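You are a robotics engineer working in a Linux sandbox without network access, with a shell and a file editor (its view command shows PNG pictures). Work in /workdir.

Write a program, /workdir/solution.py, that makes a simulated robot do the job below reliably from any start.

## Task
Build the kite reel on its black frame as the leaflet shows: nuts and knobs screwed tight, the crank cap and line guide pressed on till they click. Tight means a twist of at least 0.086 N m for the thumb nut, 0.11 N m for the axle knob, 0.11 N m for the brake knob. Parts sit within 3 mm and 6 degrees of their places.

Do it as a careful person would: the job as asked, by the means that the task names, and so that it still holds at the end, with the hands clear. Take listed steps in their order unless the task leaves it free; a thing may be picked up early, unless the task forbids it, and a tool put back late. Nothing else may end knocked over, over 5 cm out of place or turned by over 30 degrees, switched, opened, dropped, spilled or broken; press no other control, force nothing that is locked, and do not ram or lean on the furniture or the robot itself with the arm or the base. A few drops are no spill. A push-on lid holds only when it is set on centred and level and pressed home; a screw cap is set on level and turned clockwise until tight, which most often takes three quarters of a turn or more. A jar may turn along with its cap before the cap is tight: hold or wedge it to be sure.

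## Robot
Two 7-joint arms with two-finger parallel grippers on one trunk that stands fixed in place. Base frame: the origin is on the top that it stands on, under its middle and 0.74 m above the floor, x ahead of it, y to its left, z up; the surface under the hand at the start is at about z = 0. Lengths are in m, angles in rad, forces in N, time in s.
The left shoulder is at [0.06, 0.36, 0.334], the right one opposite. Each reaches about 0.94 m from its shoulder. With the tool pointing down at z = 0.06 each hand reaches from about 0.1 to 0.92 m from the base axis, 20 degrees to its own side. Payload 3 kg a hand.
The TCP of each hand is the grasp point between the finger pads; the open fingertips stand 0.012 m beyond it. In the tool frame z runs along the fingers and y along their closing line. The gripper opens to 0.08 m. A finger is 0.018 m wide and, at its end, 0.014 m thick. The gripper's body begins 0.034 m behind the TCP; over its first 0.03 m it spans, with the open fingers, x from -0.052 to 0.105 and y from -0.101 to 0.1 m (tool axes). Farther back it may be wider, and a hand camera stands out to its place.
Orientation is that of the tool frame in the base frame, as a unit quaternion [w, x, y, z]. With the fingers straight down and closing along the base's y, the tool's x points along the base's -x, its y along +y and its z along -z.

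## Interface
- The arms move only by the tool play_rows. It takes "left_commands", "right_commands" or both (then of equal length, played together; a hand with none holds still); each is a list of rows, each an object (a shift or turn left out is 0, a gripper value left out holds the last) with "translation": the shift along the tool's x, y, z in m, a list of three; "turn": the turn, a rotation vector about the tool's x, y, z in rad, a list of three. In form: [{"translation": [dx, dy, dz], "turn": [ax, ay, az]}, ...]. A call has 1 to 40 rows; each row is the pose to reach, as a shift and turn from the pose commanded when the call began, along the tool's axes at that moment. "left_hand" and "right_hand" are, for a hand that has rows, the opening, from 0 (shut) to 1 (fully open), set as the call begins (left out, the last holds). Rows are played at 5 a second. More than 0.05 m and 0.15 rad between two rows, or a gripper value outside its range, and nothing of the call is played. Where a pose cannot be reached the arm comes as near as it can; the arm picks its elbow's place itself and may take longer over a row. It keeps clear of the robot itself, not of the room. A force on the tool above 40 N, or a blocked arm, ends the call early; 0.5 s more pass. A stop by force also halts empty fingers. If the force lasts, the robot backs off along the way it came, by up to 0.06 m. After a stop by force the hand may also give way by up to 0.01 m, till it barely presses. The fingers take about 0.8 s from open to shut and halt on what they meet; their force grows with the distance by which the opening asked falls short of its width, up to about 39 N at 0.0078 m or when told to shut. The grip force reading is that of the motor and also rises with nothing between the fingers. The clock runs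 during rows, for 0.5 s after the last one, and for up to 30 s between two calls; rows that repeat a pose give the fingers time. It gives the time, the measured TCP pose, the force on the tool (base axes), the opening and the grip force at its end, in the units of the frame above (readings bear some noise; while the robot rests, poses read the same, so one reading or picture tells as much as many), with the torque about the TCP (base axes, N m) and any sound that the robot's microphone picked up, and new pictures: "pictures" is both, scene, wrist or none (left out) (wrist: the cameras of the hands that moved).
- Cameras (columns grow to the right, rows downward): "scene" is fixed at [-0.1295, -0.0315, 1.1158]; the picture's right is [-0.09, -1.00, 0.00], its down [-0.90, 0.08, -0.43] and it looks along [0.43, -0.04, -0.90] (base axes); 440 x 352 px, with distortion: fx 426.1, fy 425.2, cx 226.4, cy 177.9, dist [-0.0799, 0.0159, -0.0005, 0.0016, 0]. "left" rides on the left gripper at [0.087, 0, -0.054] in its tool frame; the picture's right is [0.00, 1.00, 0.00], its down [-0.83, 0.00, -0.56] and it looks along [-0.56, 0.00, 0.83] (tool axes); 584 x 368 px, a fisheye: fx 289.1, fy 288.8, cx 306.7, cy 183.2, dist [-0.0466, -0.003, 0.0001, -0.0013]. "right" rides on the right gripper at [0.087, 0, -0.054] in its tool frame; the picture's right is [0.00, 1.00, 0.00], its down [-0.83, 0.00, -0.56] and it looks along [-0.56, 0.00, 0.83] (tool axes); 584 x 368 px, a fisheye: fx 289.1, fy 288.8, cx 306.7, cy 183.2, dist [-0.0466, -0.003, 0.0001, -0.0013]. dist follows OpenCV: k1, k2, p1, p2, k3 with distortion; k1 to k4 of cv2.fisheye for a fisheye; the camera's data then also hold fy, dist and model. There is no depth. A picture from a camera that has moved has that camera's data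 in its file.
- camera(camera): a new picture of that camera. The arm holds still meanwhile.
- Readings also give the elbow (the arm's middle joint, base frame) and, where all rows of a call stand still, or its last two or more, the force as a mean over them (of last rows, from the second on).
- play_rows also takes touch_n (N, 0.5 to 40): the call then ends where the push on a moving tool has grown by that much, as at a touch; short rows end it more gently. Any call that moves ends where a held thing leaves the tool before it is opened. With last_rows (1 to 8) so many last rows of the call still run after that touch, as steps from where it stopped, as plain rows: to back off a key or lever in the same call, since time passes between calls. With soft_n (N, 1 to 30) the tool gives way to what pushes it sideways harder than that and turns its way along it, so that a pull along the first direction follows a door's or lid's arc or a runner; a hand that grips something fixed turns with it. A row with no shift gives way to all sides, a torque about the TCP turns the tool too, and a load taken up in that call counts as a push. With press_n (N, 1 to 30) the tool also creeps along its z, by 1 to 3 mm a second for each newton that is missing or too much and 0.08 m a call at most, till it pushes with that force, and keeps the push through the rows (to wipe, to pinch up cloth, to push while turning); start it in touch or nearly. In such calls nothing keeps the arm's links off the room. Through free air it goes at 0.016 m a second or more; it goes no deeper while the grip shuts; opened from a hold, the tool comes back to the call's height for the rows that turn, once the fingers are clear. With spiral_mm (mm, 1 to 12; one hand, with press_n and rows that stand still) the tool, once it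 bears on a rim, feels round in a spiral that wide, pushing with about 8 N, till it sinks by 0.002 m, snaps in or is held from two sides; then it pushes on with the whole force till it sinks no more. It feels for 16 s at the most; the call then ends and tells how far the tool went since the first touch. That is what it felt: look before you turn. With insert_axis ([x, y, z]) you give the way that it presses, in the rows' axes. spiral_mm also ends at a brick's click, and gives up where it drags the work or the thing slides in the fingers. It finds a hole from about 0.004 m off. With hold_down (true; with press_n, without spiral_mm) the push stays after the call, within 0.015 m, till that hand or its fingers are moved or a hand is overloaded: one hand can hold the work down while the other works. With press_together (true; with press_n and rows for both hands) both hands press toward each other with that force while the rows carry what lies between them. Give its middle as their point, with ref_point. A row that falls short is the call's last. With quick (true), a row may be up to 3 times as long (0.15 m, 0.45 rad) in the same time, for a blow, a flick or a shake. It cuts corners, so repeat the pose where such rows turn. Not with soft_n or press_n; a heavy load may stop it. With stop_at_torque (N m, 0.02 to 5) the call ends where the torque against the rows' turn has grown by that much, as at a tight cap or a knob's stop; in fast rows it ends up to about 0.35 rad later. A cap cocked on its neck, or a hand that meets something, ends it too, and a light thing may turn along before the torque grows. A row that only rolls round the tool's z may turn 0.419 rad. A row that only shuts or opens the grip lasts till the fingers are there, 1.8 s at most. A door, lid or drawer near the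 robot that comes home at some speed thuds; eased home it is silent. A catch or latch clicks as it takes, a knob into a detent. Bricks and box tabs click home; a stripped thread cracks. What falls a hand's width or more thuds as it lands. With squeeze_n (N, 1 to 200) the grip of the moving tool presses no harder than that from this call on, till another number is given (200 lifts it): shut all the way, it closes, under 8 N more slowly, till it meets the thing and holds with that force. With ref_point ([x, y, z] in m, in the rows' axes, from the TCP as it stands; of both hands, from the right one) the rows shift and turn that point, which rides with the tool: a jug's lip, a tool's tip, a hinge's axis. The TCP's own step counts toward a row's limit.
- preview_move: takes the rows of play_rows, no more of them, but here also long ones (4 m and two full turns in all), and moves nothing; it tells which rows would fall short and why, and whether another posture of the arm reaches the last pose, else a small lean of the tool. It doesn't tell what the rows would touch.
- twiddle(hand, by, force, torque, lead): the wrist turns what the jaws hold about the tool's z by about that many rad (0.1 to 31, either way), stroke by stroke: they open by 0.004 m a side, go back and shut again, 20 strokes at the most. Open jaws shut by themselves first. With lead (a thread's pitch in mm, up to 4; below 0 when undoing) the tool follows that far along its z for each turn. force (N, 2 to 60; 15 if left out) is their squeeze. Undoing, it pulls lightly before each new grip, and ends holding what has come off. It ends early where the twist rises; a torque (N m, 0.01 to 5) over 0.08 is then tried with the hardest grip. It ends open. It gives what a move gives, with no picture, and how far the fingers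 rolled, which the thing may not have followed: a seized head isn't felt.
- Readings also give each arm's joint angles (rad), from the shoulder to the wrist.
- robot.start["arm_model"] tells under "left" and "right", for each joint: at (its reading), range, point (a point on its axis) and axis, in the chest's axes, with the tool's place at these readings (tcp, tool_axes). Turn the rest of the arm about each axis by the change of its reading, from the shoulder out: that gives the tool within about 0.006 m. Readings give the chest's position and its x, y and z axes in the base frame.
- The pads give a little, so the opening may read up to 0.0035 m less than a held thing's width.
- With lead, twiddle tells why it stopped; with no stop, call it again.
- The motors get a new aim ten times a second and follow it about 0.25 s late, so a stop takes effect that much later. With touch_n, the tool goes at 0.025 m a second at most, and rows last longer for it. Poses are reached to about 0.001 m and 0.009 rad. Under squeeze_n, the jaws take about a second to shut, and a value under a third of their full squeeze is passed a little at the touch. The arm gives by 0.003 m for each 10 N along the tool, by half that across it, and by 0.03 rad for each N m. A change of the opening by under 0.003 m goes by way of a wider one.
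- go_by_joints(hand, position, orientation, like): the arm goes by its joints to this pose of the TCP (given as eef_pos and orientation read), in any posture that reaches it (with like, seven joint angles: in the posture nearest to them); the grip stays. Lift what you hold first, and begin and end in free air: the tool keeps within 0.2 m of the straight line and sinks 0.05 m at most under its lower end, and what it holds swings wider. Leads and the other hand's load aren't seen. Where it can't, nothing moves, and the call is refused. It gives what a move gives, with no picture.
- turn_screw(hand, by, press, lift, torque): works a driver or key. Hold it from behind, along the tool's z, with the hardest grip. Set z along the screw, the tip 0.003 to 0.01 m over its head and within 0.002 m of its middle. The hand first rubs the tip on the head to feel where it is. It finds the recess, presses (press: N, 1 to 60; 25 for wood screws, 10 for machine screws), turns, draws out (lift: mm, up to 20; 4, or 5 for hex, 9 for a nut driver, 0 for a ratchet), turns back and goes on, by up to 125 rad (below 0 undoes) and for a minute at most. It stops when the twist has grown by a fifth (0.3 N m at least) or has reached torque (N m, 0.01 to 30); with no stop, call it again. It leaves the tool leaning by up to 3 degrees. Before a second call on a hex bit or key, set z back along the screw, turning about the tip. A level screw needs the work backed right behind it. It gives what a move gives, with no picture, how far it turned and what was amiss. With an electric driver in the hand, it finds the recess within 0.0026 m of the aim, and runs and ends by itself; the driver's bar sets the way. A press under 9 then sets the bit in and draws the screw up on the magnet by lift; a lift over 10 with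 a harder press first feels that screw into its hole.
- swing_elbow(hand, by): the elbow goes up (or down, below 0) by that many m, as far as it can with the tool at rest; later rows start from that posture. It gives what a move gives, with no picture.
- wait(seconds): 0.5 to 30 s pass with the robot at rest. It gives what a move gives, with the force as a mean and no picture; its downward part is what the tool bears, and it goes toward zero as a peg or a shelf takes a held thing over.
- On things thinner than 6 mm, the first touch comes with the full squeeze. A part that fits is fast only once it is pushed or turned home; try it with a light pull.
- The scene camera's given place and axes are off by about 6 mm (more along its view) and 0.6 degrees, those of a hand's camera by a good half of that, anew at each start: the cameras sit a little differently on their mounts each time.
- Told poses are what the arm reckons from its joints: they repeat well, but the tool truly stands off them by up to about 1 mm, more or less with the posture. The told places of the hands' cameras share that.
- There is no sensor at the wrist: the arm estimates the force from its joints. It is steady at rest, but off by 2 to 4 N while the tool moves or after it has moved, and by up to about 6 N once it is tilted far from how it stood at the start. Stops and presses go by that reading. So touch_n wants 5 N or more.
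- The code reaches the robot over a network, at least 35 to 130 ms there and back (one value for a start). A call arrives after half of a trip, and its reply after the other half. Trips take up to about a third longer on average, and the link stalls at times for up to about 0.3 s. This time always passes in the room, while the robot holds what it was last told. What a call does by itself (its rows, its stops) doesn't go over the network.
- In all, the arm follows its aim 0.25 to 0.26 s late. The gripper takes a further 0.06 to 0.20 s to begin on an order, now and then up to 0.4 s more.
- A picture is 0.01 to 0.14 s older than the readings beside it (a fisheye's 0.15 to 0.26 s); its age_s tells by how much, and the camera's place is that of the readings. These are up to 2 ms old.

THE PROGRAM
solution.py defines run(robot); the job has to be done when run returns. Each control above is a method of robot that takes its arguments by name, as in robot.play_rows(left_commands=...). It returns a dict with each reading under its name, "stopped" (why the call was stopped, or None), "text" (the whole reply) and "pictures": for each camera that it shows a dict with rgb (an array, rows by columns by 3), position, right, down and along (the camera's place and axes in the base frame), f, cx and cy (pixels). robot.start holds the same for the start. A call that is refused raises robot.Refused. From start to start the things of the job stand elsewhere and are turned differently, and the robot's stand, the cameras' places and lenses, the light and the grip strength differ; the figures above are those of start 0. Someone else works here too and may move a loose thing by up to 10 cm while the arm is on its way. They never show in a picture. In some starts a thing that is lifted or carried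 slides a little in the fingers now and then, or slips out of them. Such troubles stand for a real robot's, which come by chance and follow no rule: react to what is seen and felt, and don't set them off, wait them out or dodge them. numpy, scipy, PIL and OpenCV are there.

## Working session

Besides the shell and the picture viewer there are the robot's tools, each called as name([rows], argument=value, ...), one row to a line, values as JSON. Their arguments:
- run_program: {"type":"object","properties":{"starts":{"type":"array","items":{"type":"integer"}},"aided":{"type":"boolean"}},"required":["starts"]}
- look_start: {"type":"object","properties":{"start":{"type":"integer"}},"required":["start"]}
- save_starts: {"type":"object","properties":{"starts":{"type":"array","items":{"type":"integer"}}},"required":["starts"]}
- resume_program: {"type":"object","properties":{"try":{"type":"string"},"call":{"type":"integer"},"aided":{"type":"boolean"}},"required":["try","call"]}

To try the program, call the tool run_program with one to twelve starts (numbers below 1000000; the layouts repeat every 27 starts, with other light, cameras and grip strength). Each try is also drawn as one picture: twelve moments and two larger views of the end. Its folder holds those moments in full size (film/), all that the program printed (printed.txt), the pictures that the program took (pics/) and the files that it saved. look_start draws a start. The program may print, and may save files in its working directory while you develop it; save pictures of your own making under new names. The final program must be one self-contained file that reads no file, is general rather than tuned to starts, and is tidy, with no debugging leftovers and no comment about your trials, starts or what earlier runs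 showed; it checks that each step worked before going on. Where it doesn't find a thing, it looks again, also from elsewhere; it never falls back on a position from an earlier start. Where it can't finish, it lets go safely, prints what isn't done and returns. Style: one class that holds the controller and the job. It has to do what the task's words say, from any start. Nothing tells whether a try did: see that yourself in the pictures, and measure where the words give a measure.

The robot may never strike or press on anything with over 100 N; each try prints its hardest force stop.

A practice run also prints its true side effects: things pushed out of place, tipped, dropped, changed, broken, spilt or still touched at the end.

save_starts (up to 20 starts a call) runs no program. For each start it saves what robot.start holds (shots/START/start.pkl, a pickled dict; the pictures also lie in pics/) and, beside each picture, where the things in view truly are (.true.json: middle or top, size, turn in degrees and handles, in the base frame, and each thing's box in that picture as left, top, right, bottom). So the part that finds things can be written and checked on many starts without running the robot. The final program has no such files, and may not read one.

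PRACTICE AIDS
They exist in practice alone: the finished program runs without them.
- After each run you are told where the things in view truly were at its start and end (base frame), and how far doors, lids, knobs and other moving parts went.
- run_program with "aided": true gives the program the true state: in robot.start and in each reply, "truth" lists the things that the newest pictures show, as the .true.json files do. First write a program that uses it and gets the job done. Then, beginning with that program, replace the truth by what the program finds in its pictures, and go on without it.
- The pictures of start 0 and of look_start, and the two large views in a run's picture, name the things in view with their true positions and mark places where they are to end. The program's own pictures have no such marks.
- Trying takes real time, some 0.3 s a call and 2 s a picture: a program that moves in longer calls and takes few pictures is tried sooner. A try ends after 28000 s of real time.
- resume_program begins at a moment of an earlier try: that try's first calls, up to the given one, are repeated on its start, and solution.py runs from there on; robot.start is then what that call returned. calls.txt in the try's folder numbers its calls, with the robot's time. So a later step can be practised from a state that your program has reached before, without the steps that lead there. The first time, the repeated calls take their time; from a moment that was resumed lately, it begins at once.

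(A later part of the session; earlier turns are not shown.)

```bash
cd /workdir; cat src/k_class* src/m_motion*
```

```text
CAMERA_AXES = rot(1, CAMERA_PITCH) @ rot(2, np.pi / 2)
TOPS = {kind: top_points(solids, 0.008 if kind == "leaflet" else 0.004)
        for kind, solids in SHAPES.items()}


class ReelBuilder:
    """The robot's controller and the job of building the reel."""

    def __init__(self, robot):
        self.robot, self.reading = robot, robot.start
        self.limits = np.array(robot.start["arm_model"]["left"]["range"])
        self.aim = {hand: (self.tcp(hand), self.tool(hand)) for hand in SIDE}
        self.mount, self.wood = {hand: np.zeros(6) for hand in SIDE}, {}
        self.held, self.resting = {hand: None for hand in SIDE}, set()
        self.fixtures, self.parts = [thing("unseen", np.zeros(6), "fixed")], []
        self.edge_distance = self.frame = self.reel_yaw = None
        self.wall = LEAST_ROOM_AHEAD
        self.goal, self.setbacks, self.dropped, self.surveys, self.clicked = None, [], set(), 0, False

    # ---------------------------------------------------------------- readings and plain moves

    def call(self, control, **arguments):
        self.reading = getattr(self.robot, control)(**arguments)
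        self.clicked |= "snap" in self.reading["text"] or "click" in self.reading["text"]
        return self.reading

    def tcp(self, hand):
        return np.array(self.reading[hand + "_eef_pos"])

    def tool(self, hand):
        return Rotation.from_quat(np.roll(self.reading[hand + "_orientation"], -1)).as_matrix()

    def joints(self, hand):
        return np.array(self.reading[hand + "_joint angles"])

    def width(self, hand):
        return self.reading[hand + "_grip_width"]

    def after_move(self, hand, position=None, axes=None):
        """Notes the commanded pose, from which rows count, and makes sure that no load was lost."""
        if position is None or np.linalg.norm(position - self.tcp(hand)) > 0.015:
            position, axes = self.tcp(hand), self.tool(hand)
        self.aim[hand], held = (position, axes), self.held[hand]
        if held and self.width(hand) < held.width - 0.003:
            self.held[hand] = None
            self.forget(held.part)
            self.dropped.add(held.part.kind)
            raise RuntimeError(f"the {held.part.kind} slipped out of the fingers")

    def move(self, hand, position, axes=None, step=0.04, rest=0, **options):
        """Moves the tool along a straight line; tells whether it went the whole way."""
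        start, frame = self.aim[hand]
        axes = frame if axes is None else axes
        shift, turn = (position - start) @ frame, Rotation.from_matrix(frame.T @ axes).as_rotvec()
        count = min(40 - rest, 1 + int(max(np.linalg.norm(shift) / step, np.linalg.norm(turn) / 0.1)))
        rows = [{"translation": (shift * share).tolist(), "turn": (turn * share).tolist()}
                for share in np.minimum(np.arange(1, count + rest + 1) / count, 1)]
        reply = self.call("play_rows", **{hand + "_commands": rows}, **options)
        short = "out of reach" in reply["text"]
        self.after_move(hand, None if reply["stopped"] or short or "press_n" in options else position, axes)
        return not (reply["stopped"] or short and np.linalg.norm(position - self.tcp(hand)) > 0.003)

    def shift(self, hand, by, **options):
        return self.move(hand, self.aim[hand][0] + by, **options)

    def set_opening(self, hand, opening):
        share = float(np.clip(opening / FULL_OPENING, 0, 1))
        self.shift(hand, np.zeros(3), rest=2, **{hand + "_hand": share})

    def shut(self, hand, squeeze):
        self.shift(hand, np.zeros(3), rest=5, squeeze_n=squeeze, **{hand + "_hand": 0.0})

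    def settle(self, hand, position, axes):
        """Nudges the tool until the measured pose is this one; joint friction leaves it short."""
        for _ in range(7):
            miss = position - self.tcp(hand)
            turn = Rotation.from_matrix(axes @ self.tool(hand).T).as_rotvec()
            if np.abs(miss / [1, 1, 2.5]).max() < 0.00026 and np.abs(turn).max() < 0.007:
                return
            self.move(hand, self.aim[hand][0] + 0.6 * miss,
                      Rotation.from_rotvec(0.5 * turn).as_matrix() @ self.aim[hand][1])

    # ---------------------------------------------------------------- planning the way

    def obstacles(self, things=None, without=None):
        """Points on top of these things, or of everything that stands on the table."""
        return np.vstack([np.array([[9.0, 9.0, -1.0]])] + [
            item.pose[:3] + TOPS[item.kind] @ pose_axes(item.pose).T
            for item in things or self.fixtures + self.parts if item is not without and item.state != "held"])

    @staticmethod
    def hand_gap(position, axes, opening, points):
        """The least distance between the points and the gripper on its way down to this pose."""
        points, gap = points[(np.abs(points[:, :2] - position[:2]) < 0.17).all(1)], 0.025
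        x, y, a, b, _, front = hand_solids(opening).T
        for depth in (0, 0.01, 0.02, 0.035, 0.05, 0.07, 0.1) if axes[2, 2] > -0.999 else (0,):
            local = (points - depth * UP - position) @ axes
            local = local[(np.abs(local[:, :2]) < 0.13).all(1) & (local[:, 2] < 0.04)][:, None]
            outside = np.stack([np.abs(local[..., 0] - x) - a, np.abs(local[..., 1] - y) - b,
                                local[..., 2] - front], -1)
            gaps = np.linalg.norm(np.maximum(outside, 0), axis=-1) + np.minimum(outside.max(-1), 0)
            gap = gaps.min(initial=gap)
            if gap < 0:
                break
        return gap

    @staticmethod
    def robot_gap(hand, joints, other_joints):
        """The arm's least distance from the trunk, the other arm, itself and the arms' bases."""
        balls = arm_balls(hand, joints)[..., :FINGERS, :]
        bases = (np.minimum(*(shoulder_distance(side, balls) for side in SIDE)) - RADII[:FINGERS])[..., GRIPPER:]
        centres = np.vstack([TRUNK[:, :3], arm_balls(OTHER[hand], other_joints)])
        radii, sizes = RADII[:FINGERS], np.r_[TRUNK[:, 3], RADII + ARM_MARGIN]
        return np.min([
            np.maximum(bases - BASE_RADII, balls[..., GRIPPER:, 2] - BASE_HEIGHT).min(-1),
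            ball_gap(balls[..., FOREARM:, :], radii[FOREARM:], centres, sizes),
            ball_gap(balls[..., WRIST:, :], radii[WRIST:], balls[..., :FOREARM, :], radii[:FOREARM]),
            ball_gap(balls[..., GRIPPER:, :], radii[GRIPPER:], balls[..., FOREARM:WRIST - 1, :],
                     radii[FOREARM:WRIST - 1])], axis=0)

    def wall_gap(self, balls):
        return self.wall - (balls[..., 0] + RADII).max(-1)

    def posture(self, hand, position, axes, room, roll_room=0.15):
        """The plainest posture above this pose from which the tool can come straight down to it.

        Returns the joint angles and their cost, or None if no posture is clear all the way.
        """
        rolls = np.arange(*self.limits[6], 0.05)
        joints = np.array([postures(hand, np.r_[position[:2], z], axes, rolls)
                           for z in np.linspace(max(position[2], TRAVEL_HEIGHT), position[2], 4)])
        margins = np.minimum(joints - self.limits[:, 0], self.limits[:, 1] - joints)
        margins = np.nan_to_num(margins - np.r_[JOINT_MARGINS, roll_room], nan=-1.0)
        either_shoulder = margins.reshape(4, -1, 2, 7).max(2).min(0).repeat(2, 0)
        margins = np.minimum(margins[0], either_shoulder)
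        usable = (margins > 0).all(1) & (np.ptp(joints[..., 4], axis=0) < 1.5)
        if not usable.any():
            return None
        costs = (np.abs(joints[0][:, [2, 4]]).sum(1) + 4 * np.maximum(0.2 - margins, 0).sum(1))[usable]
        order = np.argsort(costs)
        order = np.r_[order[:8], order[8::4]]
        joints, costs = joints[:, usable][:, order], costs[order]
        balls = arm_balls(hand, joints[-1])
        table_gaps = room.query(balls[:, :GRIPPER])[0] - RADII[:GRIPPER]
        robot_gaps = self.robot_gap(hand, joints, rest_posture(OTHER[hand], position))
        gaps = np.min([robot_gaps.min(0), table_gaps.min(1) - 0.01, self.wall_gap(balls)], axis=0)
        costs = np.where(gaps > 0.003, costs + 30 * np.maximum(0.03 - gaps, 0), np.inf)
        return (joints[0, costs.argmin()], costs.min()) if np.isfinite(costs.min()) else None

    def way_gap(self, hand, start, end, room):
        """The least clearance of the arm and its load on a straight way in joint space."""
        joints = np.linspace(start, end, 2 + int(np.abs(end - start).max() / 0.07))
        balls = arm_balls(hand, joints)
        gaps = [self.robot_gap(hand, joints, self.joints(OTHER[hand])).min(),
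                (room.query(balls)[0] - RADII).min(), (balls[..., 2] - RADII).min() - 0.06,
                self.wall_gap(balls).min()]
        if held := self.held[hand]:
            place, axes = joint_frames(hand, joints)[6]
            rims = edges_of(SHAPES[held.part.kind], UP)[0][::12] @ held.axes.T + held.offset
            rims = place[:, None] + rims @ axes.swapaxes(-1, -2)
            gaps += [room.query(rims)[0].min(),
                     ball_gap(rims, np.zeros(rims.shape[1]), TRUNK[:, :3], TRUNK[:, 3]).min()]
        return min(gaps)

    def clear_way(self, hand, start, goal):
        """The stops of a short and roomy way between two postures, or else of the least narrow one."""
        room = cKDTree(self.obstacles())
        wanted = min(0.025, *(self.way_gap(hand, end, end, room) - 0.004 for end in (start, goal)))

        def candidates():
            yield np.array([start, goal])
            stations = [found[0] for (x, y), z in product(STATIONS, (0.2, 0.34))
                        if (found := self.posture(hand, np.array([x, y * SIDE[hand], z]),
                                                  tool_axes(0.0), room))]
            detours = [np.array([start, *stops, goal]) for count in (1, 2)
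                       for stops in permutations(stations, count)]
            detours.sort(key=lambda way: np.linalg.norm(np.diff(way[:, :6], axis=0), axis=1).sum())
            yield from detours[:60]

        narrow = []
        for way in candidates():
            way[:, 6] = np.linspace(start[6], goal[6], len(way))
            gap = min(self.way_gap(hand, a, b, room) for a, b in zip(way, way[1:]))
            if gap >= wanted:
                return way
            if gap >= wanted - 0.017:
                narrow.append((gap - 0.003 * len(way), way))
        return max(narrow, key=lambda entry: entry[0], default=(0, None))[1]

    def go_to_joints(self, hand, goal):
        """Goes to a posture on a checked way, in stages short enough for the arm to keep to it."""
        way = self.clear_way(hand, self.joints(hand), goal)
        return way is not None and all(
            self.go_stage(hand, joints) for a, b in zip(way, way[1:])
            for joints in np.linspace(a, b, 2 + int(np.abs(b - a)[:6].max() / 1.2))[1:])

    def go_stage(self, hand, goal):
        """Goes by the joints; where that is refused, the tool is led along the same way by rows."""
        place, axes = joint_frames(hand, goal)[6]
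        try:
            reply = self.call("go_by_joints", hand=hand, position=place.tolist(), like=goal.tolist(),
                              orientation=np.roll(Rotation.from_matrix(axes).as_quat(), 1).tolist())
        except self.robot.Refused:
            return all(self.move(hand, *joint_frames(hand, joints)[6])
                       for joints in np.linspace(self.joints(hand), goal, 6)[1:])
        self.after_move(hand, None if reply["stopped"] else place, axes)
        return not reply["stopped"]

    def rise(self, hand, height):
        if self.aim[hand][0][2] < height - 0.002:
            self.shift(hand, UP * (height - self.aim[hand][0][2]))

    def park(self, hand, rest=PARKED):
        """Takes the arm to its rest at the side, trying again from higher up if it must."""
        if np.abs(self.joints(hand) - rest).max() < 0.2:
            return
        if rest_posture(hand, self.tcp(OTHER[hand])) is not PARKED and hand in self.resting:
            self.park(OTHER[hand])
        for height in (TRAVEL_HEIGHT, 0.26, SURVEY_HEIGHT):
            self.rise(hand, height)
            if self.go_to_joints(hand, rest):
                self.resting.add(hand)
                return
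        raise RuntimeError(f"the {hand} arm finds no way to its rest")

    def travel(self, hand, position, axes, above=0.0, roll_room=0.15, limit=np.inf):
        """Takes the tool over the things on the table and down to this pose, or to above it."""
        found = self.posture(hand, position, axes, cKDTree(self.obstacles()), roll_room)
        if not found or found[1] > limit:
            return False
        rest = rest_posture(OTHER[hand], position)
        if rest is not PARKED or OTHER[hand] not in self.resting:
            self.park(OTHER[hand], rest)
        self.rise(hand, TRAVEL_HEIGHT)
        self.resting.discard(hand)
        return (self.go_to_joints(hand, found[0])
                and (position[2] >= TRAVEL_HEIGHT or self.move(hand, position + above * UP, axes)))
```

```bash
cd /workdir; cat src/x_plan*; sed -n 1,215p src/x_skills.py
```

```text
    # ---------------------------------------------------------------- choosing grips and places

    def seat(self, step):
        """The pose of the step's part once it is home."""
        place, on_reel, _ = POSTS[step.post]
        yaw = self.reel_yaw if on_reel or step.kind in LARGE else self.frame[3]
        return make_pose(self.frame[:3] * [1, 1, 0] + rot(2, yaw) @ np.r_[place, step.seat], yaw)

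    @staticmethod
    def holds(part, lean):
        """Each hold's tool axes, place from the part's foot, width, cost, and the turn that tips it up."""
        width, tips = GRIPS[part.kind]
        ways = {"studded flange": [(part.pose[3] + k * np.pi / 3, width) for k in range(6)],
                "line guide": [(part.pose[3] + k * np.pi / 2, width / (2 - k % 2)) for k in range(4)],
                }.get(part.kind, [(yaw, width) for yaw in YAWS])
        sine, cosine = abs(np.sin(lean)), np.cos(lean)
        corner, depth = FINGERTIP * sine - 0.009 * cosine, FINGERTIP * cosine + 0.009 * sine
        height = max(tips + (depth if lean else FINGERTIP), hand_depth(tool_axes(0.0, lean)) + 0.002)
        highest = max(tips + 0.004, HEIGHT[part.kind] - 0.002)
        sides = (-1, 1) if part.kind == "spool" else (0,)
        for (yaw, width), side, beyond in product(ways, sides, (0.001, 0.005) if lean else (0.0,)):
            axes, ahead = tool_axes(yaw, lean), max(corner, 0.0) + beyond
            if height - depth + (ahead - corner) * sine / cosine <= highest:
                reach = side * SPOOL_WALL * axes[:, 1] + height * UP - np.sign(lean) * ahead * heading(yaw)
                yield axes, reach, width, 3 * abs(lean) + 150 * beyond, 0.0

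    @staticmethod
    def toppled_holds(part, lean):
        """Holds on a toppled part; some that lean toward its top let the hand tip it up."""
        own, length = pose_axes(part.pose), HEIGHT[part.kind]
        along, across = np.arctan2(own[1, 2], own[0, 2]), GRIPS[part.kind][0] / (1 + abs(own[2, 0]))
        tipping = -np.sign(lean) * np.pi / 2 * (lean in RIGHTING_LEANS)
        if own[2, 2] < -0.7:
            ways = [(yaw, 2 * RADIUS[part.kind], 0.37, 0.0, tipping) for yaw in part.pose[3] + np.pi / 2
                    + (np.array([0, np.pi]) if part.kind == "line guide" else YAWS)]
        else:
            ways = [(along + skew, length * abs(np.sin(skew)) + across * abs(np.cos(skew)), 0.5,
                     2 * abs(np.sin(2 * skew)), 0.0) for skew in YAWS]
            ways += [(along + np.pi * (lean > 0), across, 0.63, 0.0, tipping)] if tipping else []
        for yaw, width, share, cost, tipping in ways:
            axes, waist = tool_axes(yaw, lean), share * length * own[:, 2]
            lack = hand_depth(axes) - waist[2] - part_depth(part.kind, own)
            if tipping:
                yield axes, waist - axes[:, 2] * max(0.004, (lack + 0.0015) / np.cos(lean)), width, cost, tipping
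            else:
                yield axes, waist + max(0.004, lack + 0.003) * UP, width, cost + 2.5 + 3 * abs(lean), 0.0

    def grips(self, part, lean, shifts, points, limit):
        """The ways of closing the fingers on the part that keep the hand off these points."""
        if "flange" in part.kind:
            pins = top_points(SHAPES[part.kind][3:]) @ pose_axes(part.pose).T
            points = np.vstack([points, part.pose[:3] + pins])
        down = toppled(part.pose)
        holds = (self.toppled_holds if down else self.holds)(part, lean)
        for (axes, reach, width, cost, tipping), (back, side) in product(holds, shifts):
            cost += 400 * abs(back) + 3 * abs(side)
            if (cost >= limit or back and (tipping or lean and not down)
                    or side and (tipping or part.kind in LARGE + TALL)):
                continue
            reach = reach - back * heading(tool_yaw(axes))
            aside = side * (FULL_OPENING - width - 0.008) / 2
            for play, least in ((0.014, 0.008), (0.007, 0.0025)):
                opening = FULL_OPENING if side else width + play
                gap = self.hand_gap(part.pose[:3] + reach + aside * axes[:, 1], axes, opening, points)
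                if gap > least:
                    yield SimpleNamespace(
                        axes=axes, reach=reach + aside * axes[:, 1], width=width, opening=opening, gap=gap,
                        lean=lean, tipping=tipping, offset=-reach @ axes, part_axes=axes.T @ pose_axes(part.pose),
                        cost=cost + 0.1 * abs(wrap(tool_yaw(axes))) + 100 * max(0.012 - gap, 0) + 30 * (0.014 - play))
                    break

    def placing_yaws(self, step, offset, part_axes):
        """The tool's headings at which a part that is held like this can go on its post."""
        yaw = self.seat(step)[3]
        turned = yaw - np.arctan2(*(tool_axes(0.0) @ part_axes)[[1, 0], 0])
        thirds = np.arange(3) * 2 * np.pi / 3
        if step.kind == "spool":
            return (yaw - np.sign(offset[1]) * np.pi / -2 + thirds[:, None] + [0, -0.3, 0.3]).ravel()
        if step.kind == "thumb nut":
            return yaw + np.arctan2(*POSTS[step.post][0][::-1]) + np.array([0, np.pi])
        if step.kind == "line guide":
            return [yaw - np.pi / 2] if abs(wrap(turned - yaw, np.pi)) > 1 else []
        return {"studded flange": turned + thirds, "crank flange": [turned],
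                "bearing": self.reel_yaw + np.arange(6) * np.pi / 3}.get(step.kind, YAWS[::2])

    def placing(self, hand, step, offset, part_axes):
        """The cost and the tool's axes of the plainest way to set the part on, or None."""
        room, options = cKDTree(self.obstacles()), []
        others = self.obstacles(self.loose() + self.fixtures[len(FRAME_KINDS):])
        for yaw in self.placing_yaws(step, offset, part_axes):
            axes = tool_axes(yaw)
            position = np.r_[self.seat(step)[:2], step.let_go] - axes @ offset
            found = self.posture(hand, position, axes, room, self.roll_room(step))
            if found and self.hand_gap(position, axes, 0.04, others) > 0.004:
                options.append((found[1] + 0.1 * abs(wrap(yaw)) + self.repeats(hand, position, axes) / 3, axes))
        return min(options, key=lambda option: option[0], default=None)

    @staticmethod
    def roll_room(step):
        return 0.15 + (SCREWS[step.kind][3] / 2 if step.kind in SCREWS else 0.0)

    def plan_grip(self, part, step=None, leans=(0.0,), shifts=SHIFTS[:1], points=None):
        """The best grip that an arm can reach; with a step, one from which it can also fit the part."""
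        points = self.obstacles(without=part) if points is None else points
        room, placings, best = cKDTree(self.obstacles()), {}, SimpleNamespace(cost=np.inf, hand=None)
        for lean in leans:
            grips = self.grips(part, lean, shifts, points, best.cost)
            for grip, hand in product(sorted(grips, key=lambda grip: grip.cost), SIDE):
                position, placing = part.pose[:3] + grip.reach, (0.0, None)
                repeats = self.repeats(hand, position, grip.axes)
                if grip.cost + repeats >= best.cost or step and repeats >= 4:
                    continue
                found = self.posture(hand, position, grip.axes, room)
                if found and step:
                    key = hand, grip.offset[1].round(2), tool_yaw(grip.axes) * (part.kind in SYMMETRY)
                    if key not in placings:
                        placings[key] = self.placing(hand, step, grip.offset, grip.part_axes)
                    placing = placings[key]
                if found and placing and (cost := grip.cost + repeats + found[1] + placing[0]) < best.cost:
                    best = SimpleNamespace(**{**vars(grip), "cost": cost}, hand=hand, placing=placing[1])
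        return best if best.hand else None

    def repeats(self, hand, position, axes):
        """How much this pose is like those at which the step has met setbacks."""
        angles = [Rotation.from_matrix(axes.T @ tried).magnitude() for used, place, tried in self.setbacks
                  if used == hand and distance(place, position) < 0.05]
        return sum(2 + (angle < 0.4) + 3 * (angle < 0.05) for angle in angles)

    def free_spots(self, kind, hand, post):
        """Places on the table where the hand can leave a part that is to go to this post, the best first."""
        points = self.obstacles(self.fixtures + self.parts + self.whole_reel())
        spots = TABLE_GRID[::5, ::5].reshape(-1, 3)
        gaps = np.minimum(cKDTree(points[:, :2]).query(spots[:, :2])[0], self.table_margin(spots) - 0.03)
        gaps -= RADIUS[kind]
        bases = np.minimum(*(shoulder_distance(side, spots) for side in SIDE))
        usable = (gaps > 0.035) & (bases > 0.22 + RADIUS[kind]) & (spots[:, 0] > 0.17)
        strains = strain(hand, spots) + np.minimum(*(strain(side, spots) + strain(side, post) for side in SIDE))
        costs = (np.linalg.norm(spots - self.frame[:3], axis=1) + np.linalg.norm(spots - self.tcp(hand), axis=1)
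                 - 6 * np.minimum(gaps, 0.07) + 12 * strains)
        chosen = []
        for spot in spots[usable][np.argsort(costs[usable])]:
            if len(chosen) < 60 and all(distance(spot, other) > 0.035 for other in chosen):
                chosen.append(spot)
        return chosen

    def easy_to_grip(self, kind, pose, step):
        """Whether a part at this pose could be taken for the step, or tipped up, even beside the reel."""
        part, points = thing(kind, pose, "loose"), self.obstacles(self.fixtures + self.parts + self.whole_reel())
        if toppled(pose):
            plan = self.plan_grip(part, leans=(*RIGHTING_LEANS, 0.0), points=points)
            return bool(plan and plan.gap > 0.005 and (plan.tipping or not step))
        plan = self.plan_grip(part, step, points=points)
        return bool(plan and plan.gap > 0.005)

    def whole_reel(self):
        return [thing(step.kind, self.seat(step), "fitted") for step in STEPS]

    def handiest(self, position, axes):
        """The hand that reaches this pose most easily."""
        room = cKDTree(self.obstacles())
        return min(SIDE, key=lambda hand: (self.posture(hand, position, axes, room) or (None, np.inf))[1]
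                   + 0.3 * (hand in self.resting) + self.repeats(hand, position, axes) / 3)

    # ---------------------------------------------------------------- measuring from close by

    def two_views(self, hand, position, axes, opening, without=None):
        """From above this pose, looks steeply down at what lies under it, and then from the pose."""
        points = self.obstacles(without=without)
        room, forward = cKDTree(points), heading(tool_yaw(axes))
        for ahead, up in ((0.05, 0.025), (0.05, 0.06), (0.03, 0.08), (0.0, 0.08)):
            outlook = position + ahead * forward + up * UP
            if (self.hand_gap(outlook - 0.02 * UP, axes, opening, points) > 0.006
                    and self.posture(hand, outlook, axes, room)):
                break
        self.reach(hand, position + up * UP, axes)
        self.move(hand, outlook, axes)
        views = [self.look(hand)]
        self.reach(hand, position + up * UP, axes)
        self.reach(hand, position, axes)
        return views + [self.look(hand)]

    def reach(self, hand, position, axes=None, **options):
        if not self.move(hand, position, axes, **options):
            raise RuntimeError(f"the {hand} hand was stopped on its way")

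    def approach(self, hand, position, axes, above, roll_room=0.15):
        self.goal = hand, position, axes
        if not self.travel(hand, position, axes, above, roll_room):
            raise RuntimeError(f"the {hand} arm finds no way to its goal")

    def cover(self, pose, without=None):
        """The solids of the parts that are on the reel, in the frame of this pose."""
        solids = [np.zeros((0, 6))]
        for part in self.parts:
            if part.state == "fitted" and part is not without and part.step.post not in ("socket", "brake post"):
                own = SHAPES[part.kind]
                places = part.pose[:3] + own[:, :3] * [1, 1, 0] @ rot(2, part.pose[3]).T
                places = (places - pose[:3]) @ rot(2, pose[3])
                solids.append(np.c_[places[:, :2], own[:, 2:4], own[:, 4:] + places[:, 2:]])
        return np.vstack(solids)

    def measure_post(self, views, step):
        """The pose of the step's post in these views; its height is the arm's error there."""
        solids = POSTS[step.post][2].copy()
        solids[:, 4] = np.maximum(solids[:, 4], step.seat * (step.post != "socket"))
        if step.kind == "crank cap":
            solids[:, 4] = 0.098
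        solids = solids[solids[:, 5] >= solids[:, 4]]
        pose = self.seat(step) * [1, 1, 0, 1, 0, 0]
        turn, cover = 0.1 * (step.post == "studs"), [self.cover(pose)]
        poses = pose_grid(pose, 0.004 if turn else 0.006, 0.001, turn, 0.02)
        pose = self.best_pose(views[0], np.vstack([solids, *cover]), poses)[0]
        starts = [pose] + [self.best_pose(view, solids, pose_grid(pose, 0.002, 0.0005), cover)[0] for view in views]
        pose, worth = max((self.fit(views, solids, start, [0.003, 0.003, 0.001, turn, 0, 0], cover)
                           for start in starts), key=lambda found: found[1])
        if worth < 0.3:
            raise RuntimeError(f"the {step.post} is not where it should be")
        if turn:
            self.turned_reel(pose[3])
        return pose

    def turned_reel(self, yaw):
        """Notes the reel's heading, and with it where the parts on it stand."""
        self.reel_yaw = yaw
        for part in self.parts:
            if part.state == "fitted":
                part.pose[[0, 1, 3]] = self.seat(part.step)[[0, 1, 3]]

    def measure_reel(self):
        """Finds the axle and the reel's heading from above; gives the view."""
        position, axes = self.frame[:3] + [0.03, 0, 0.16], tool_axes(0.0)
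        hand = self.handiest(position, axes)
        self.approach(hand, position, axes, 0.0)
        view, pose = self.look(hand), make_pose(self.frame[:3] * [1, 1, 0], self.reel_yaw)
        solids = np.vstack([SHAPES["axle"], self.cover(pose)])
        radii = np.hypot(solids[:, 0], solids[:, 1])
        half = np.pi if radii.max() > STUD_RADIUS + 0.01 else np.pi / 3
        pose = max((self.best_pose(view, solids[radii > 0.01],
                                   pose_grid(pose + [0, 0, 0, turn, 0, 0], 0.002, 0.001, 0.03, 0.015),
                                   [solids[radii < 0.01]])
                    for turn in np.arange(-half, half, 0.075)), key=lambda found: found[1])[0]
        pose, worth = self.fit([view], solids, pose, [0.002, 0.002, 0.0005, 0.05, 0, 0])
        if worth < 0.3:
            raise RuntimeError("the reel does not look as it should")
        self.frame[:2] = pose[:2]
        self.turned_reel(pose[3])
        return view

    def seen_in_hand(self, view):
        """Where this view shows the held part, in the tool's frame."""
        held = view.held
        pose = np.r_[view.tcp + view.tool @ held.offset,
                     Rotation.from_matrix(view.tool @ held.axes).as_euler("ZXY")]
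        solids = SHAPES[held.part.kind]
        poses = pose_grid(pose, 0.004, 0.001)
        pose = self.best_pose(view, solids, poses, past_load=False)[0]
        pose = self.fit([view], solids, pose, [0.003, 0.003, 0, 0, 0, 0], past_load=False)[0]
        return (pose[:3] - view.tcp) @ view.tool

    def check_grip(self, hand):
        """Looks whether the held part still sits in the fingers as it was gripped."""
        held = self.held[hand]
        slide = np.linalg.norm(self.seen_in_hand(self.look(hand)) - held.seen)
        if slide > (0.0022 if held.part.kind in LARGE else 0.0032):
            raise RuntimeError(f"the {held.part.kind} slid in the fingers")

    # ---------------------------------------------------------------- picking up and setting down

    def outlooks(self, spot):
        """Views of this spot from close by, each from another side."""
        for hand in sorted(SIDE, key=lambda hand: -SIDE[hand] * spot[1]):
            for yaw in np.array([0, 2, -2, 1, -1, 3]) * np.pi / 3:
                axes, points = tool_axes(yaw), self.obstacles()
                places = (spot + height * UP - back * heading(yaw) for back, height in OUTLOOKS)
                if any(self.hand_gap(place, axes, FULL_OPENING, points) > 0.015
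                       and self.travel(hand, place, axes) for place in places):
                    self.set_opening(hand, FULL_OPENING)
                    view = self.look(hand)
                    self.update_parts(view)
                    yield view

    def examine(self, part):
        """Looks at a part that may have fallen from three sides, to tell what it is and how it rests."""
        alike = next((kinds for kinds in (BLACK_KINDS, RINGS) if part.kind in kinds), [part.kind])
        kinds, middle, floor = self.at_large(alike), middle_of(part), floor_of(part)
        self.dropped.update(kinds)
        views = (view for view in self.outlooks(np.r_[middle[:2], floor]) if not any(
            self.covers(view, middle[None], item)[0] for item in self.fixtures + self.fitted()))
        views = list(islice(views, 3))
        for found in self.loose():
            if distance(middle_of(found), middle) < 0.02 and found.trust < np.inf and found.kind in alike:
                worth = 0.0
                if views and kinds:
                    spot = np.r_[middle_of(found)[:2], floor]
                    found.kind, found.pose, worth = self.resting_in(views, kinds, spot)
                    found.trust, found.view = np.inf, views[0]
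                    if found.kind in LARGE:
                        self.find_yaw(views[0], found)
                if worth < 0.25:
                    self.forget(found)

    def find_again(self, part, plan, above):
        """Looks at a loose part from above its grip; gives it and its pose as this arm measures it."""
        kind, position = part.kind, part.pose[:3] + plan.reach
        self.set_opening(plan.hand, plan.opening)
        self.approach(plan.hand, position, plan.axes, above + 0.06)
        views = self.two_views(plan.hand, position + above * UP, plan.axes, plan.opening)
        for view in views:
            self.update_parts(view)
        found = next((other for other in self.loose(kind) if distance(other.pose, part.pose) < 0.012), None)
        if not found or toppled(found.pose) != toppled(part.pose):
            if kind in TALL:
                self.dropped.add(kind)
            raise RuntimeError(f"the {kind} is no longer where it was")
        pose = np.r_[found.pose[:3], part.pose[3:]]
        if kind in SYMMETRY:
            pose[3] += wrap(found.pose[3] - pose[3], SYMMETRY[kind])
        turn = 0.1 * (kind in SYMMETRY or abs(pose_axes(pose)[2, 2]) < 0.7)
        pose = self.best_pose(views[0], SHAPES[kind], pose_grid(pose, 0.004, 0.001, 2 * turn, 0.04))[0]
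        pose, worth = self.fit(views, SHAPES[kind], pose, [0.003, 0.003, 0.001, turn, 0, 0])
        if worth < (0.45 if found.trust < np.inf else 0.2):
            found.trust = 0.0
            self.dropped.add(kind)
            raise RuntimeError(f"the {kind} does not look as it should")
        found.pose[[0, 1, 3]] = pose[[0, 1, 3]]
        return found, pose

    def pick(self, part, plan):
        """Finds the part again from close by, grips it as planned and lifts it."""
        hand, kind, planned = plan.hand, part.kind, part.pose[3]
        top = (TOPS[kind] @ pose_axes(part.pose).T)[:, 2].max()
        above = max(top + 0.03 - plan.reach[2], 0.025)
        part, pose = self.find_again(part, plan, above)
        turn = rot(2, pose[3] - planned)
        axes, position = turn @ plan.axes, pose[:3] + turn @ plan.reach
        if (abs(pose[3] - planned) > 0.3
                or self.hand_gap(position, axes, plan.opening, self.obstacles(without=part)) < 0.0012):
            raise RuntimeError(f"the {kind} needs another grip")
        self.reach(hand, position + above * UP, axes)
        self.settle(hand, position + above * UP, axes)
        self.shift(hand, -above * UP, step=0.02, touch_n=10)
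        part.trust = min(part.trust, 1.0)
        if np.linalg.norm(self.tcp(hand) - position) > 0.003:
            raise RuntimeError(f"the fingers did not get down round the {kind}")
        self.shut(hand, 25 if kind == "line guide" else 200)
        misfit = self.width(hand) - plan.width
        if self.width(hand) < 0.004 or not (fallen(part) or -0.005 < misfit < 0.002):
            raise RuntimeError(f"the fingers did not close on the {kind}")
        offset = (pose[:3] - self.tcp(hand)) @ self.tool(hand)
        offset[1], part.state = plan.offset[1], "held"
        held = self.held[hand] = SimpleNamespace(
            part=part, offset=offset, axes=self.tool(hand).T @ pose_axes(pose), width=self.width(hand),
            yaw=tool_yaw(axes), lean=plan.lean, tipping=plan.tipping)
        if plan.placing is not None:
            held.seen = self.seen_in_hand(self.look(hand))
        self.shift(hand, 0.02 * UP, step=0.005)
        self.shift(hand, (TRAVEL_HEIGHT - self.aim[hand][0][2]) * UP, step=0.02)

    def foot(self, hand):
        return (self.tcp(hand) + self.tool(hand) @ self.held[hand].offset)[2]

    def lower(self, hand, height, force=6):
        """Lowers the held part to that height or until it touches."""
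        self.shift(hand, (height - self.foot(hand)) * UP, step=0.003, rest=2, touch_n=force)

    def let_go(self, hand, pose, state):
        held = self.held[hand]
        self.set_opening(hand, held.width + 0.01)
        held.part.pose, held.part.state, self.held[hand] = pose, state, None

    @staticmethod
    def setting(held):
        """The tool's lean and height for setting the held part down, and how far it may then sink.

        A toppled part is tipped up by a quarter turn, or by as much of it as the table allows.
        """
        wanted = held.lean + held.tipping
```

```bash
cd /workdir; sed -n 216,416p src/x_skills.py
```

```text
        for lean in np.linspace(wanted, held.lean, 40):
            axes = tool_axes(0.0, lean)
            height = part_depth(held.part.kind, axes @ held.axes) - (axes @ held.offset)[2]
            if hand_depth(axes) < height + 0.0025:
                break
        return lean, max(height, hand_depth(axes) + 0.001), 0.004 * (lean == wanted)

    def set_down_ways(self, hand, lean, height):
        """The tool's poses for setting the held part down where it is easy to take, with the part's own."""
        held, easy = self.held[hand], {}
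        kind, tilts = held.part.kind, held.part.pose[4:] * (lean == held.lean)
        step = [step for step in STEPS if step.kind == kind][len(self.fitted(kind)) % COUNT[kind]]
        spots = self.free_spots(kind, hand, self.seat(step))
        yaws = sorted(YAWS[::2], key=lambda yaw: abs(wrap(yaw - tool_yaw(self.tool(hand)))))
        for step, spot, yaw in product((step, None), spots, yaws):
            axes = tool_axes(yaw, lean)
            position = np.r_[(spot - axes @ held.offset)[:2], height]
            pose = resting_pose(kind, spot, np.r_[held.part.pose[3] + yaw - held.yaw, tilts])
            key = bool(step), *spot, yaw * (kind in SYMMETRY or toppled(pose))
            if (easy.get(key, True) and self.has_room(held, position, axes, pose)
                    and self.posture(hand, position, axes, cKDTree(self.obstacles()))):
                easy[key] = key in easy or self.easy_to_grip(kind, pose, step)
                if easy[key]:
                    yield position, axes, pose

    def has_room(self, held, position, axes, pose):
        points = self.obstacles()
        return (np.linalg.norm(points[:, :2] - pose[:2], axis=1).min() > RADIUS[held.part.kind] + 0.025
                and self.hand_gap(position, axes, held.width + 0.02, points) > 0.01)

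    def put_aside(self, hand):
        """Sets the held part down on a free spot of the table."""
        held = self.held[hand]
        part, (lean, height, sink) = held.part, self.setting(held)
        self.rise(hand, TRAVEL_HEIGHT)
        for position, axes, pose in self.set_down_ways(hand, lean, height):
            if not self.travel(hand, position, axes, 0.07):
                continue
            self.update_parts(self.look(hand))
            if self.has_room(held, position, axes, pose) and self.move(hand, position + 0.015 * UP):
                self.move(hand, position - sink * UP, step=0.003, rest=2, touch_n=6)
                if toppled(part.pose):
                    self.dropped.add(part.kind)
                part.trust = 0.0
                self.let_go(hand, pose, "loose")
                self.shift(hand, 0.05 * UP, step=0.01)
                self.update_parts(self.look(hand))
                return
        raise RuntimeError(f"there is no room to set the {part.kind} down")

    # ---------------------------------------------------------------- fitting a part

    def find_post(self, hand, step, axes, offset):
        """Measures the step's post with the empty hand, held as it will be with the part in it."""
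        position = np.r_[self.seat(step)[:2], step.let_go] - axes @ offset
        above = POSTS[step.post][2][:, 5].max() + 0.014 - step.let_go
        self.set_opening(hand, 0.04)
        self.approach(hand, position, axes, above + 0.04, self.roll_room(step))
        return self.measure_post(self.two_views(hand, position + above * UP, axes, 0.04), step)

    def slide_on(self, hand, step, post, axes):
        """Carries the held part to the post and lowers it, feeling for the way in where it catches."""
        goal = post[2] + step.let_go
        position = np.r_[post[:2], goal] - axes @ self.held[hand].offset
        above = POSTS[step.post][2][:, 5].max() + 0.005 - step.let_go
        self.approach(hand, position, axes, above + 0.01, self.roll_room(step))
        self.check_grip(hand)
        self.reach(hand, position + above * UP, axes)
        self.settle(hand, position + above * UP, axes)
        for width in (2, 3, 4, 0):
            self.lower(hand, goal - 0.003)
            if self.foot(hand) < goal + 0.002:
                return
            if width:
                self.shift(hand, np.zeros(3), rest=1, press_n=10, spiral_mm=width)
                self.shift(hand, 0.001 * UP)
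        raise RuntimeError(f"the {step.kind} does not go on the {step.post}")

    def press_home(self, hand, step, post):
        """Presses the held part down, harder each time, until it clicks."""
        for force in (10, 14, 19, 25, 32):
            if not self.clicked:
                self.shift(hand, 0.001 * UP)
                self.lower(hand, post[2] + step.seat - 0.006, force)
        if not self.clicked:
            raise RuntimeError(f"the {step.kind} does not click")

    def roll(self, hand, by, sink=0.0, wait=0, **options):
        """Turns the tool about its own axis, after sinking a little and waiting for some rows."""
        count = 1 + int(abs(by) / 0.4)
        rows = [{"translation": [0.0, 0.0, sink], "turn": [0.0, 0.0, by * share]}
                for share in np.r_[np.zeros(wait), np.arange(1, count + 1) / count]]
        stopped = self.call("play_rows", **{hand + "_commands": rows}, **options)["stopped"]
        position, axes = self.aim[hand]
        self.after_move(hand, None if stopped else position + sink * axes[:, 2], axes @ rot(2, by))
        if stopped:
            raise RuntimeError(f"the {hand} hand was stopped while turning")

    def go_round(self, hand, place, opening):
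        """Lowers the open fingers until their tips are at this place, on either side of what is there."""
        position, axes = place + FINGERTIP * UP, self.aim[hand][1]
        self.set_opening(hand, opening)
        self.reach(hand, np.r_[place[:2], self.aim[hand][0][2]])
        self.reach(hand, position + 0.02 * UP)
        self.settle(hand, position + 0.02 * UP, axes)
        self.shift(hand, -0.02 * UP, step=0.01, touch_n=10)
        if self.tcp(hand)[2] > position[2] + 0.003:
            raise RuntimeError("the fingers met something on their way down")

    def screw_tight(self, part, pose):
        """Turns the part at this pose stroke by stroke, down its thread and until the fingers slip on it.

        The squeeze limits the twist, which is read as the torque that goes when the fingers open.
        """
        hand, (pitch, wanted, squeeze, stroke) = part.hand, SCREWS[part.kind]
        (width, tips), depth = GRIPS[part.kind], max(0.0, pose[2] - part.step.seat)
        left_to_turn = 2 * np.pi * (depth - 0.0015) / pitch
        part.turned = float(np.clip(THREAD_TURN - left_to_turn, 0.0, part.turned))
        self.go_round(hand, pose[:3] + tips * UP, width + 0.008)
        ahead, twists = 0.0, []
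        while len(twists) < 30:
            seated = part.turned > THREAD_TURN + 1
            by = 0.7 if seated else min(stroke, THREAD_TURN + 1.7 - part.turned)
            self.roll(hand, -by / 2 - ahead)
            sink = min(depth, pitch * by / 2 / np.pi)
            self.roll(hand, by, sink, 5, squeeze_n=squeeze, **{hand + "_hand": 0.0})
            gripped, loaded = self.width(hand), self.reading[hand + "_ft_torque"][2]
            self.set_opening(hand, width + 0.008)
            if gripped < width - 0.005:
                break
            part.turned, ahead, depth = part.turned + by, by / 2, depth - sink
            part.fast = part.turned > 2 * np.pi
            if seated:
                twists.append(loaded - self.reading[hand + "_ft_torque"][2])
                if len(twists) >= 5 and np.mean(twists[-6:]) > wanted + 0.01:
                    self.roll(hand, -ahead)
                    return
                squeeze += 1.0 * (4 < len(twists) < 11)
        raise RuntimeError(f"the {part.kind} does not get tight")

    def seat_bearing(self, hand, step, pose):
        """Feels whether the bearing is down in its hub, and rocks the hub sideways until it is."""
        top = step.seat + HEIGHT["bearing"]
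        for sway in (0.001, 0.0015, 0.002, 0.0025, 0.0):
            self.go_round(hand, np.r_[pose[:2], top + 0.012], 0.012)
            self.shift(hand, -0.016 * UP, step=0.003, rest=2, touch_n=8)
            seated = self.tcp(hand)[2] - FINGERTIP < top + 0.0012
            self.shift(hand, 0.015 * UP)
            if seated:
                return
            if sway:
                self.go_round(hand, np.r_[pose[:2], top - 0.0075], 0.042)
                self.shut(hand, 15)
                rows = [{"translation": (sway * heading(angle)).tolist()} for angle in np.arange(24) * np.pi / 4]
                self.call("play_rows", **{hand + "_commands": rows + [{"translation": [0.0, 0.0, 0.0]}]})
                self.set_opening(hand, 0.042)
                self.shift(hand, 0.025 * UP)
        raise RuntimeError("the bearing does not sink into its hub")

    def colour_share(self, view, kind, pose):
        """How much of the top of a part at this pose has that part's colour."""
        points = pose[:3] + top_points(SHAPES[kind][:1]) @ pose_axes(pose).T
        return np.mean(view.colours[self.pixels_at(view, points)] == COLOURS[kind])

    def inspect(self, part):
        """Looks at a part on its post from above; gives its pose there, and forgets it if it is gone."""
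        hand, step = part.hand, part.step
        axes = tool_axes(part.tool_yaw + self.seat(step)[3])
        position = np.r_[part.pose[:2], step.let_go + GRIPS[part.kind][1] + FINGERTIP]
        self.rise(hand, INSPECTION_HEIGHT)
        self.set_opening(hand, 0.06)
        if distance(self.tcp(hand), position) > 0.06 or abs(wrap(tool_yaw(self.tool(hand)) - tool_yaw(axes))) > 0.3:
            self.approach(hand, position, axes, INSPECTION_HEIGHT - position[2], self.roll_room(step))
        views = self.two_views(hand, np.r_[position[:2], INSPECTION_HEIGHT], axes, 0.06)
        solids, cover = SHAPES[part.kind], [self.cover(part.pose, part)]
        pose = self.best_pose(views[0], solids, pose_grid(part.pose, 0.003, 0.001), cover)[0]
        pose, worth = self.fit(views, solids, pose, [0.003, 0.003, 0.003, 0, 0, 0], cover)
        coloured = part.kind in LARGE or self.colour_share(views[0], part.kind, pose) > 0.5
        if not (part.fast or worth > 0.42 and coloured):
            self.forget(part)
            self.dropped.add(part.kind)
            raise RuntimeError(f"the {part.kind} is not on its {step.post}")
        return pose

    def turn_reel_home(self):
        """Turns the reel by its crank until the crank points at the robot, as in the leaflet."""
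        for _ in range(4):
            self.measure_reel()
            turn = wrap(self.frame[3] + FINAL_YAW - self.reel_yaw)
            if abs(turn) < 0.035:
                return
            grip = self.fitted("crank grip")[0]
            hand, pose = grip.hand, self.inspect(grip)
            self.go_round(hand, pose[:3] + 0.022 * UP, 0.03)
            self.shut(hand, 10)
            for yaw in self.reel_yaw + np.linspace(0, turn, 2 + int(abs(turn) / 0.15))[1:]:
                self.shift(hand, CRANK_RADIUS * (heading(yaw) - heading(self.reel_yaw)), step=0.003)
                self.turned_reel(yaw)
            self.set_opening(hand, 0.03)
            self.rise(hand, INSPECTION_HEIGHT)
        raise RuntimeError("the crank does not stay where it is turned")
```

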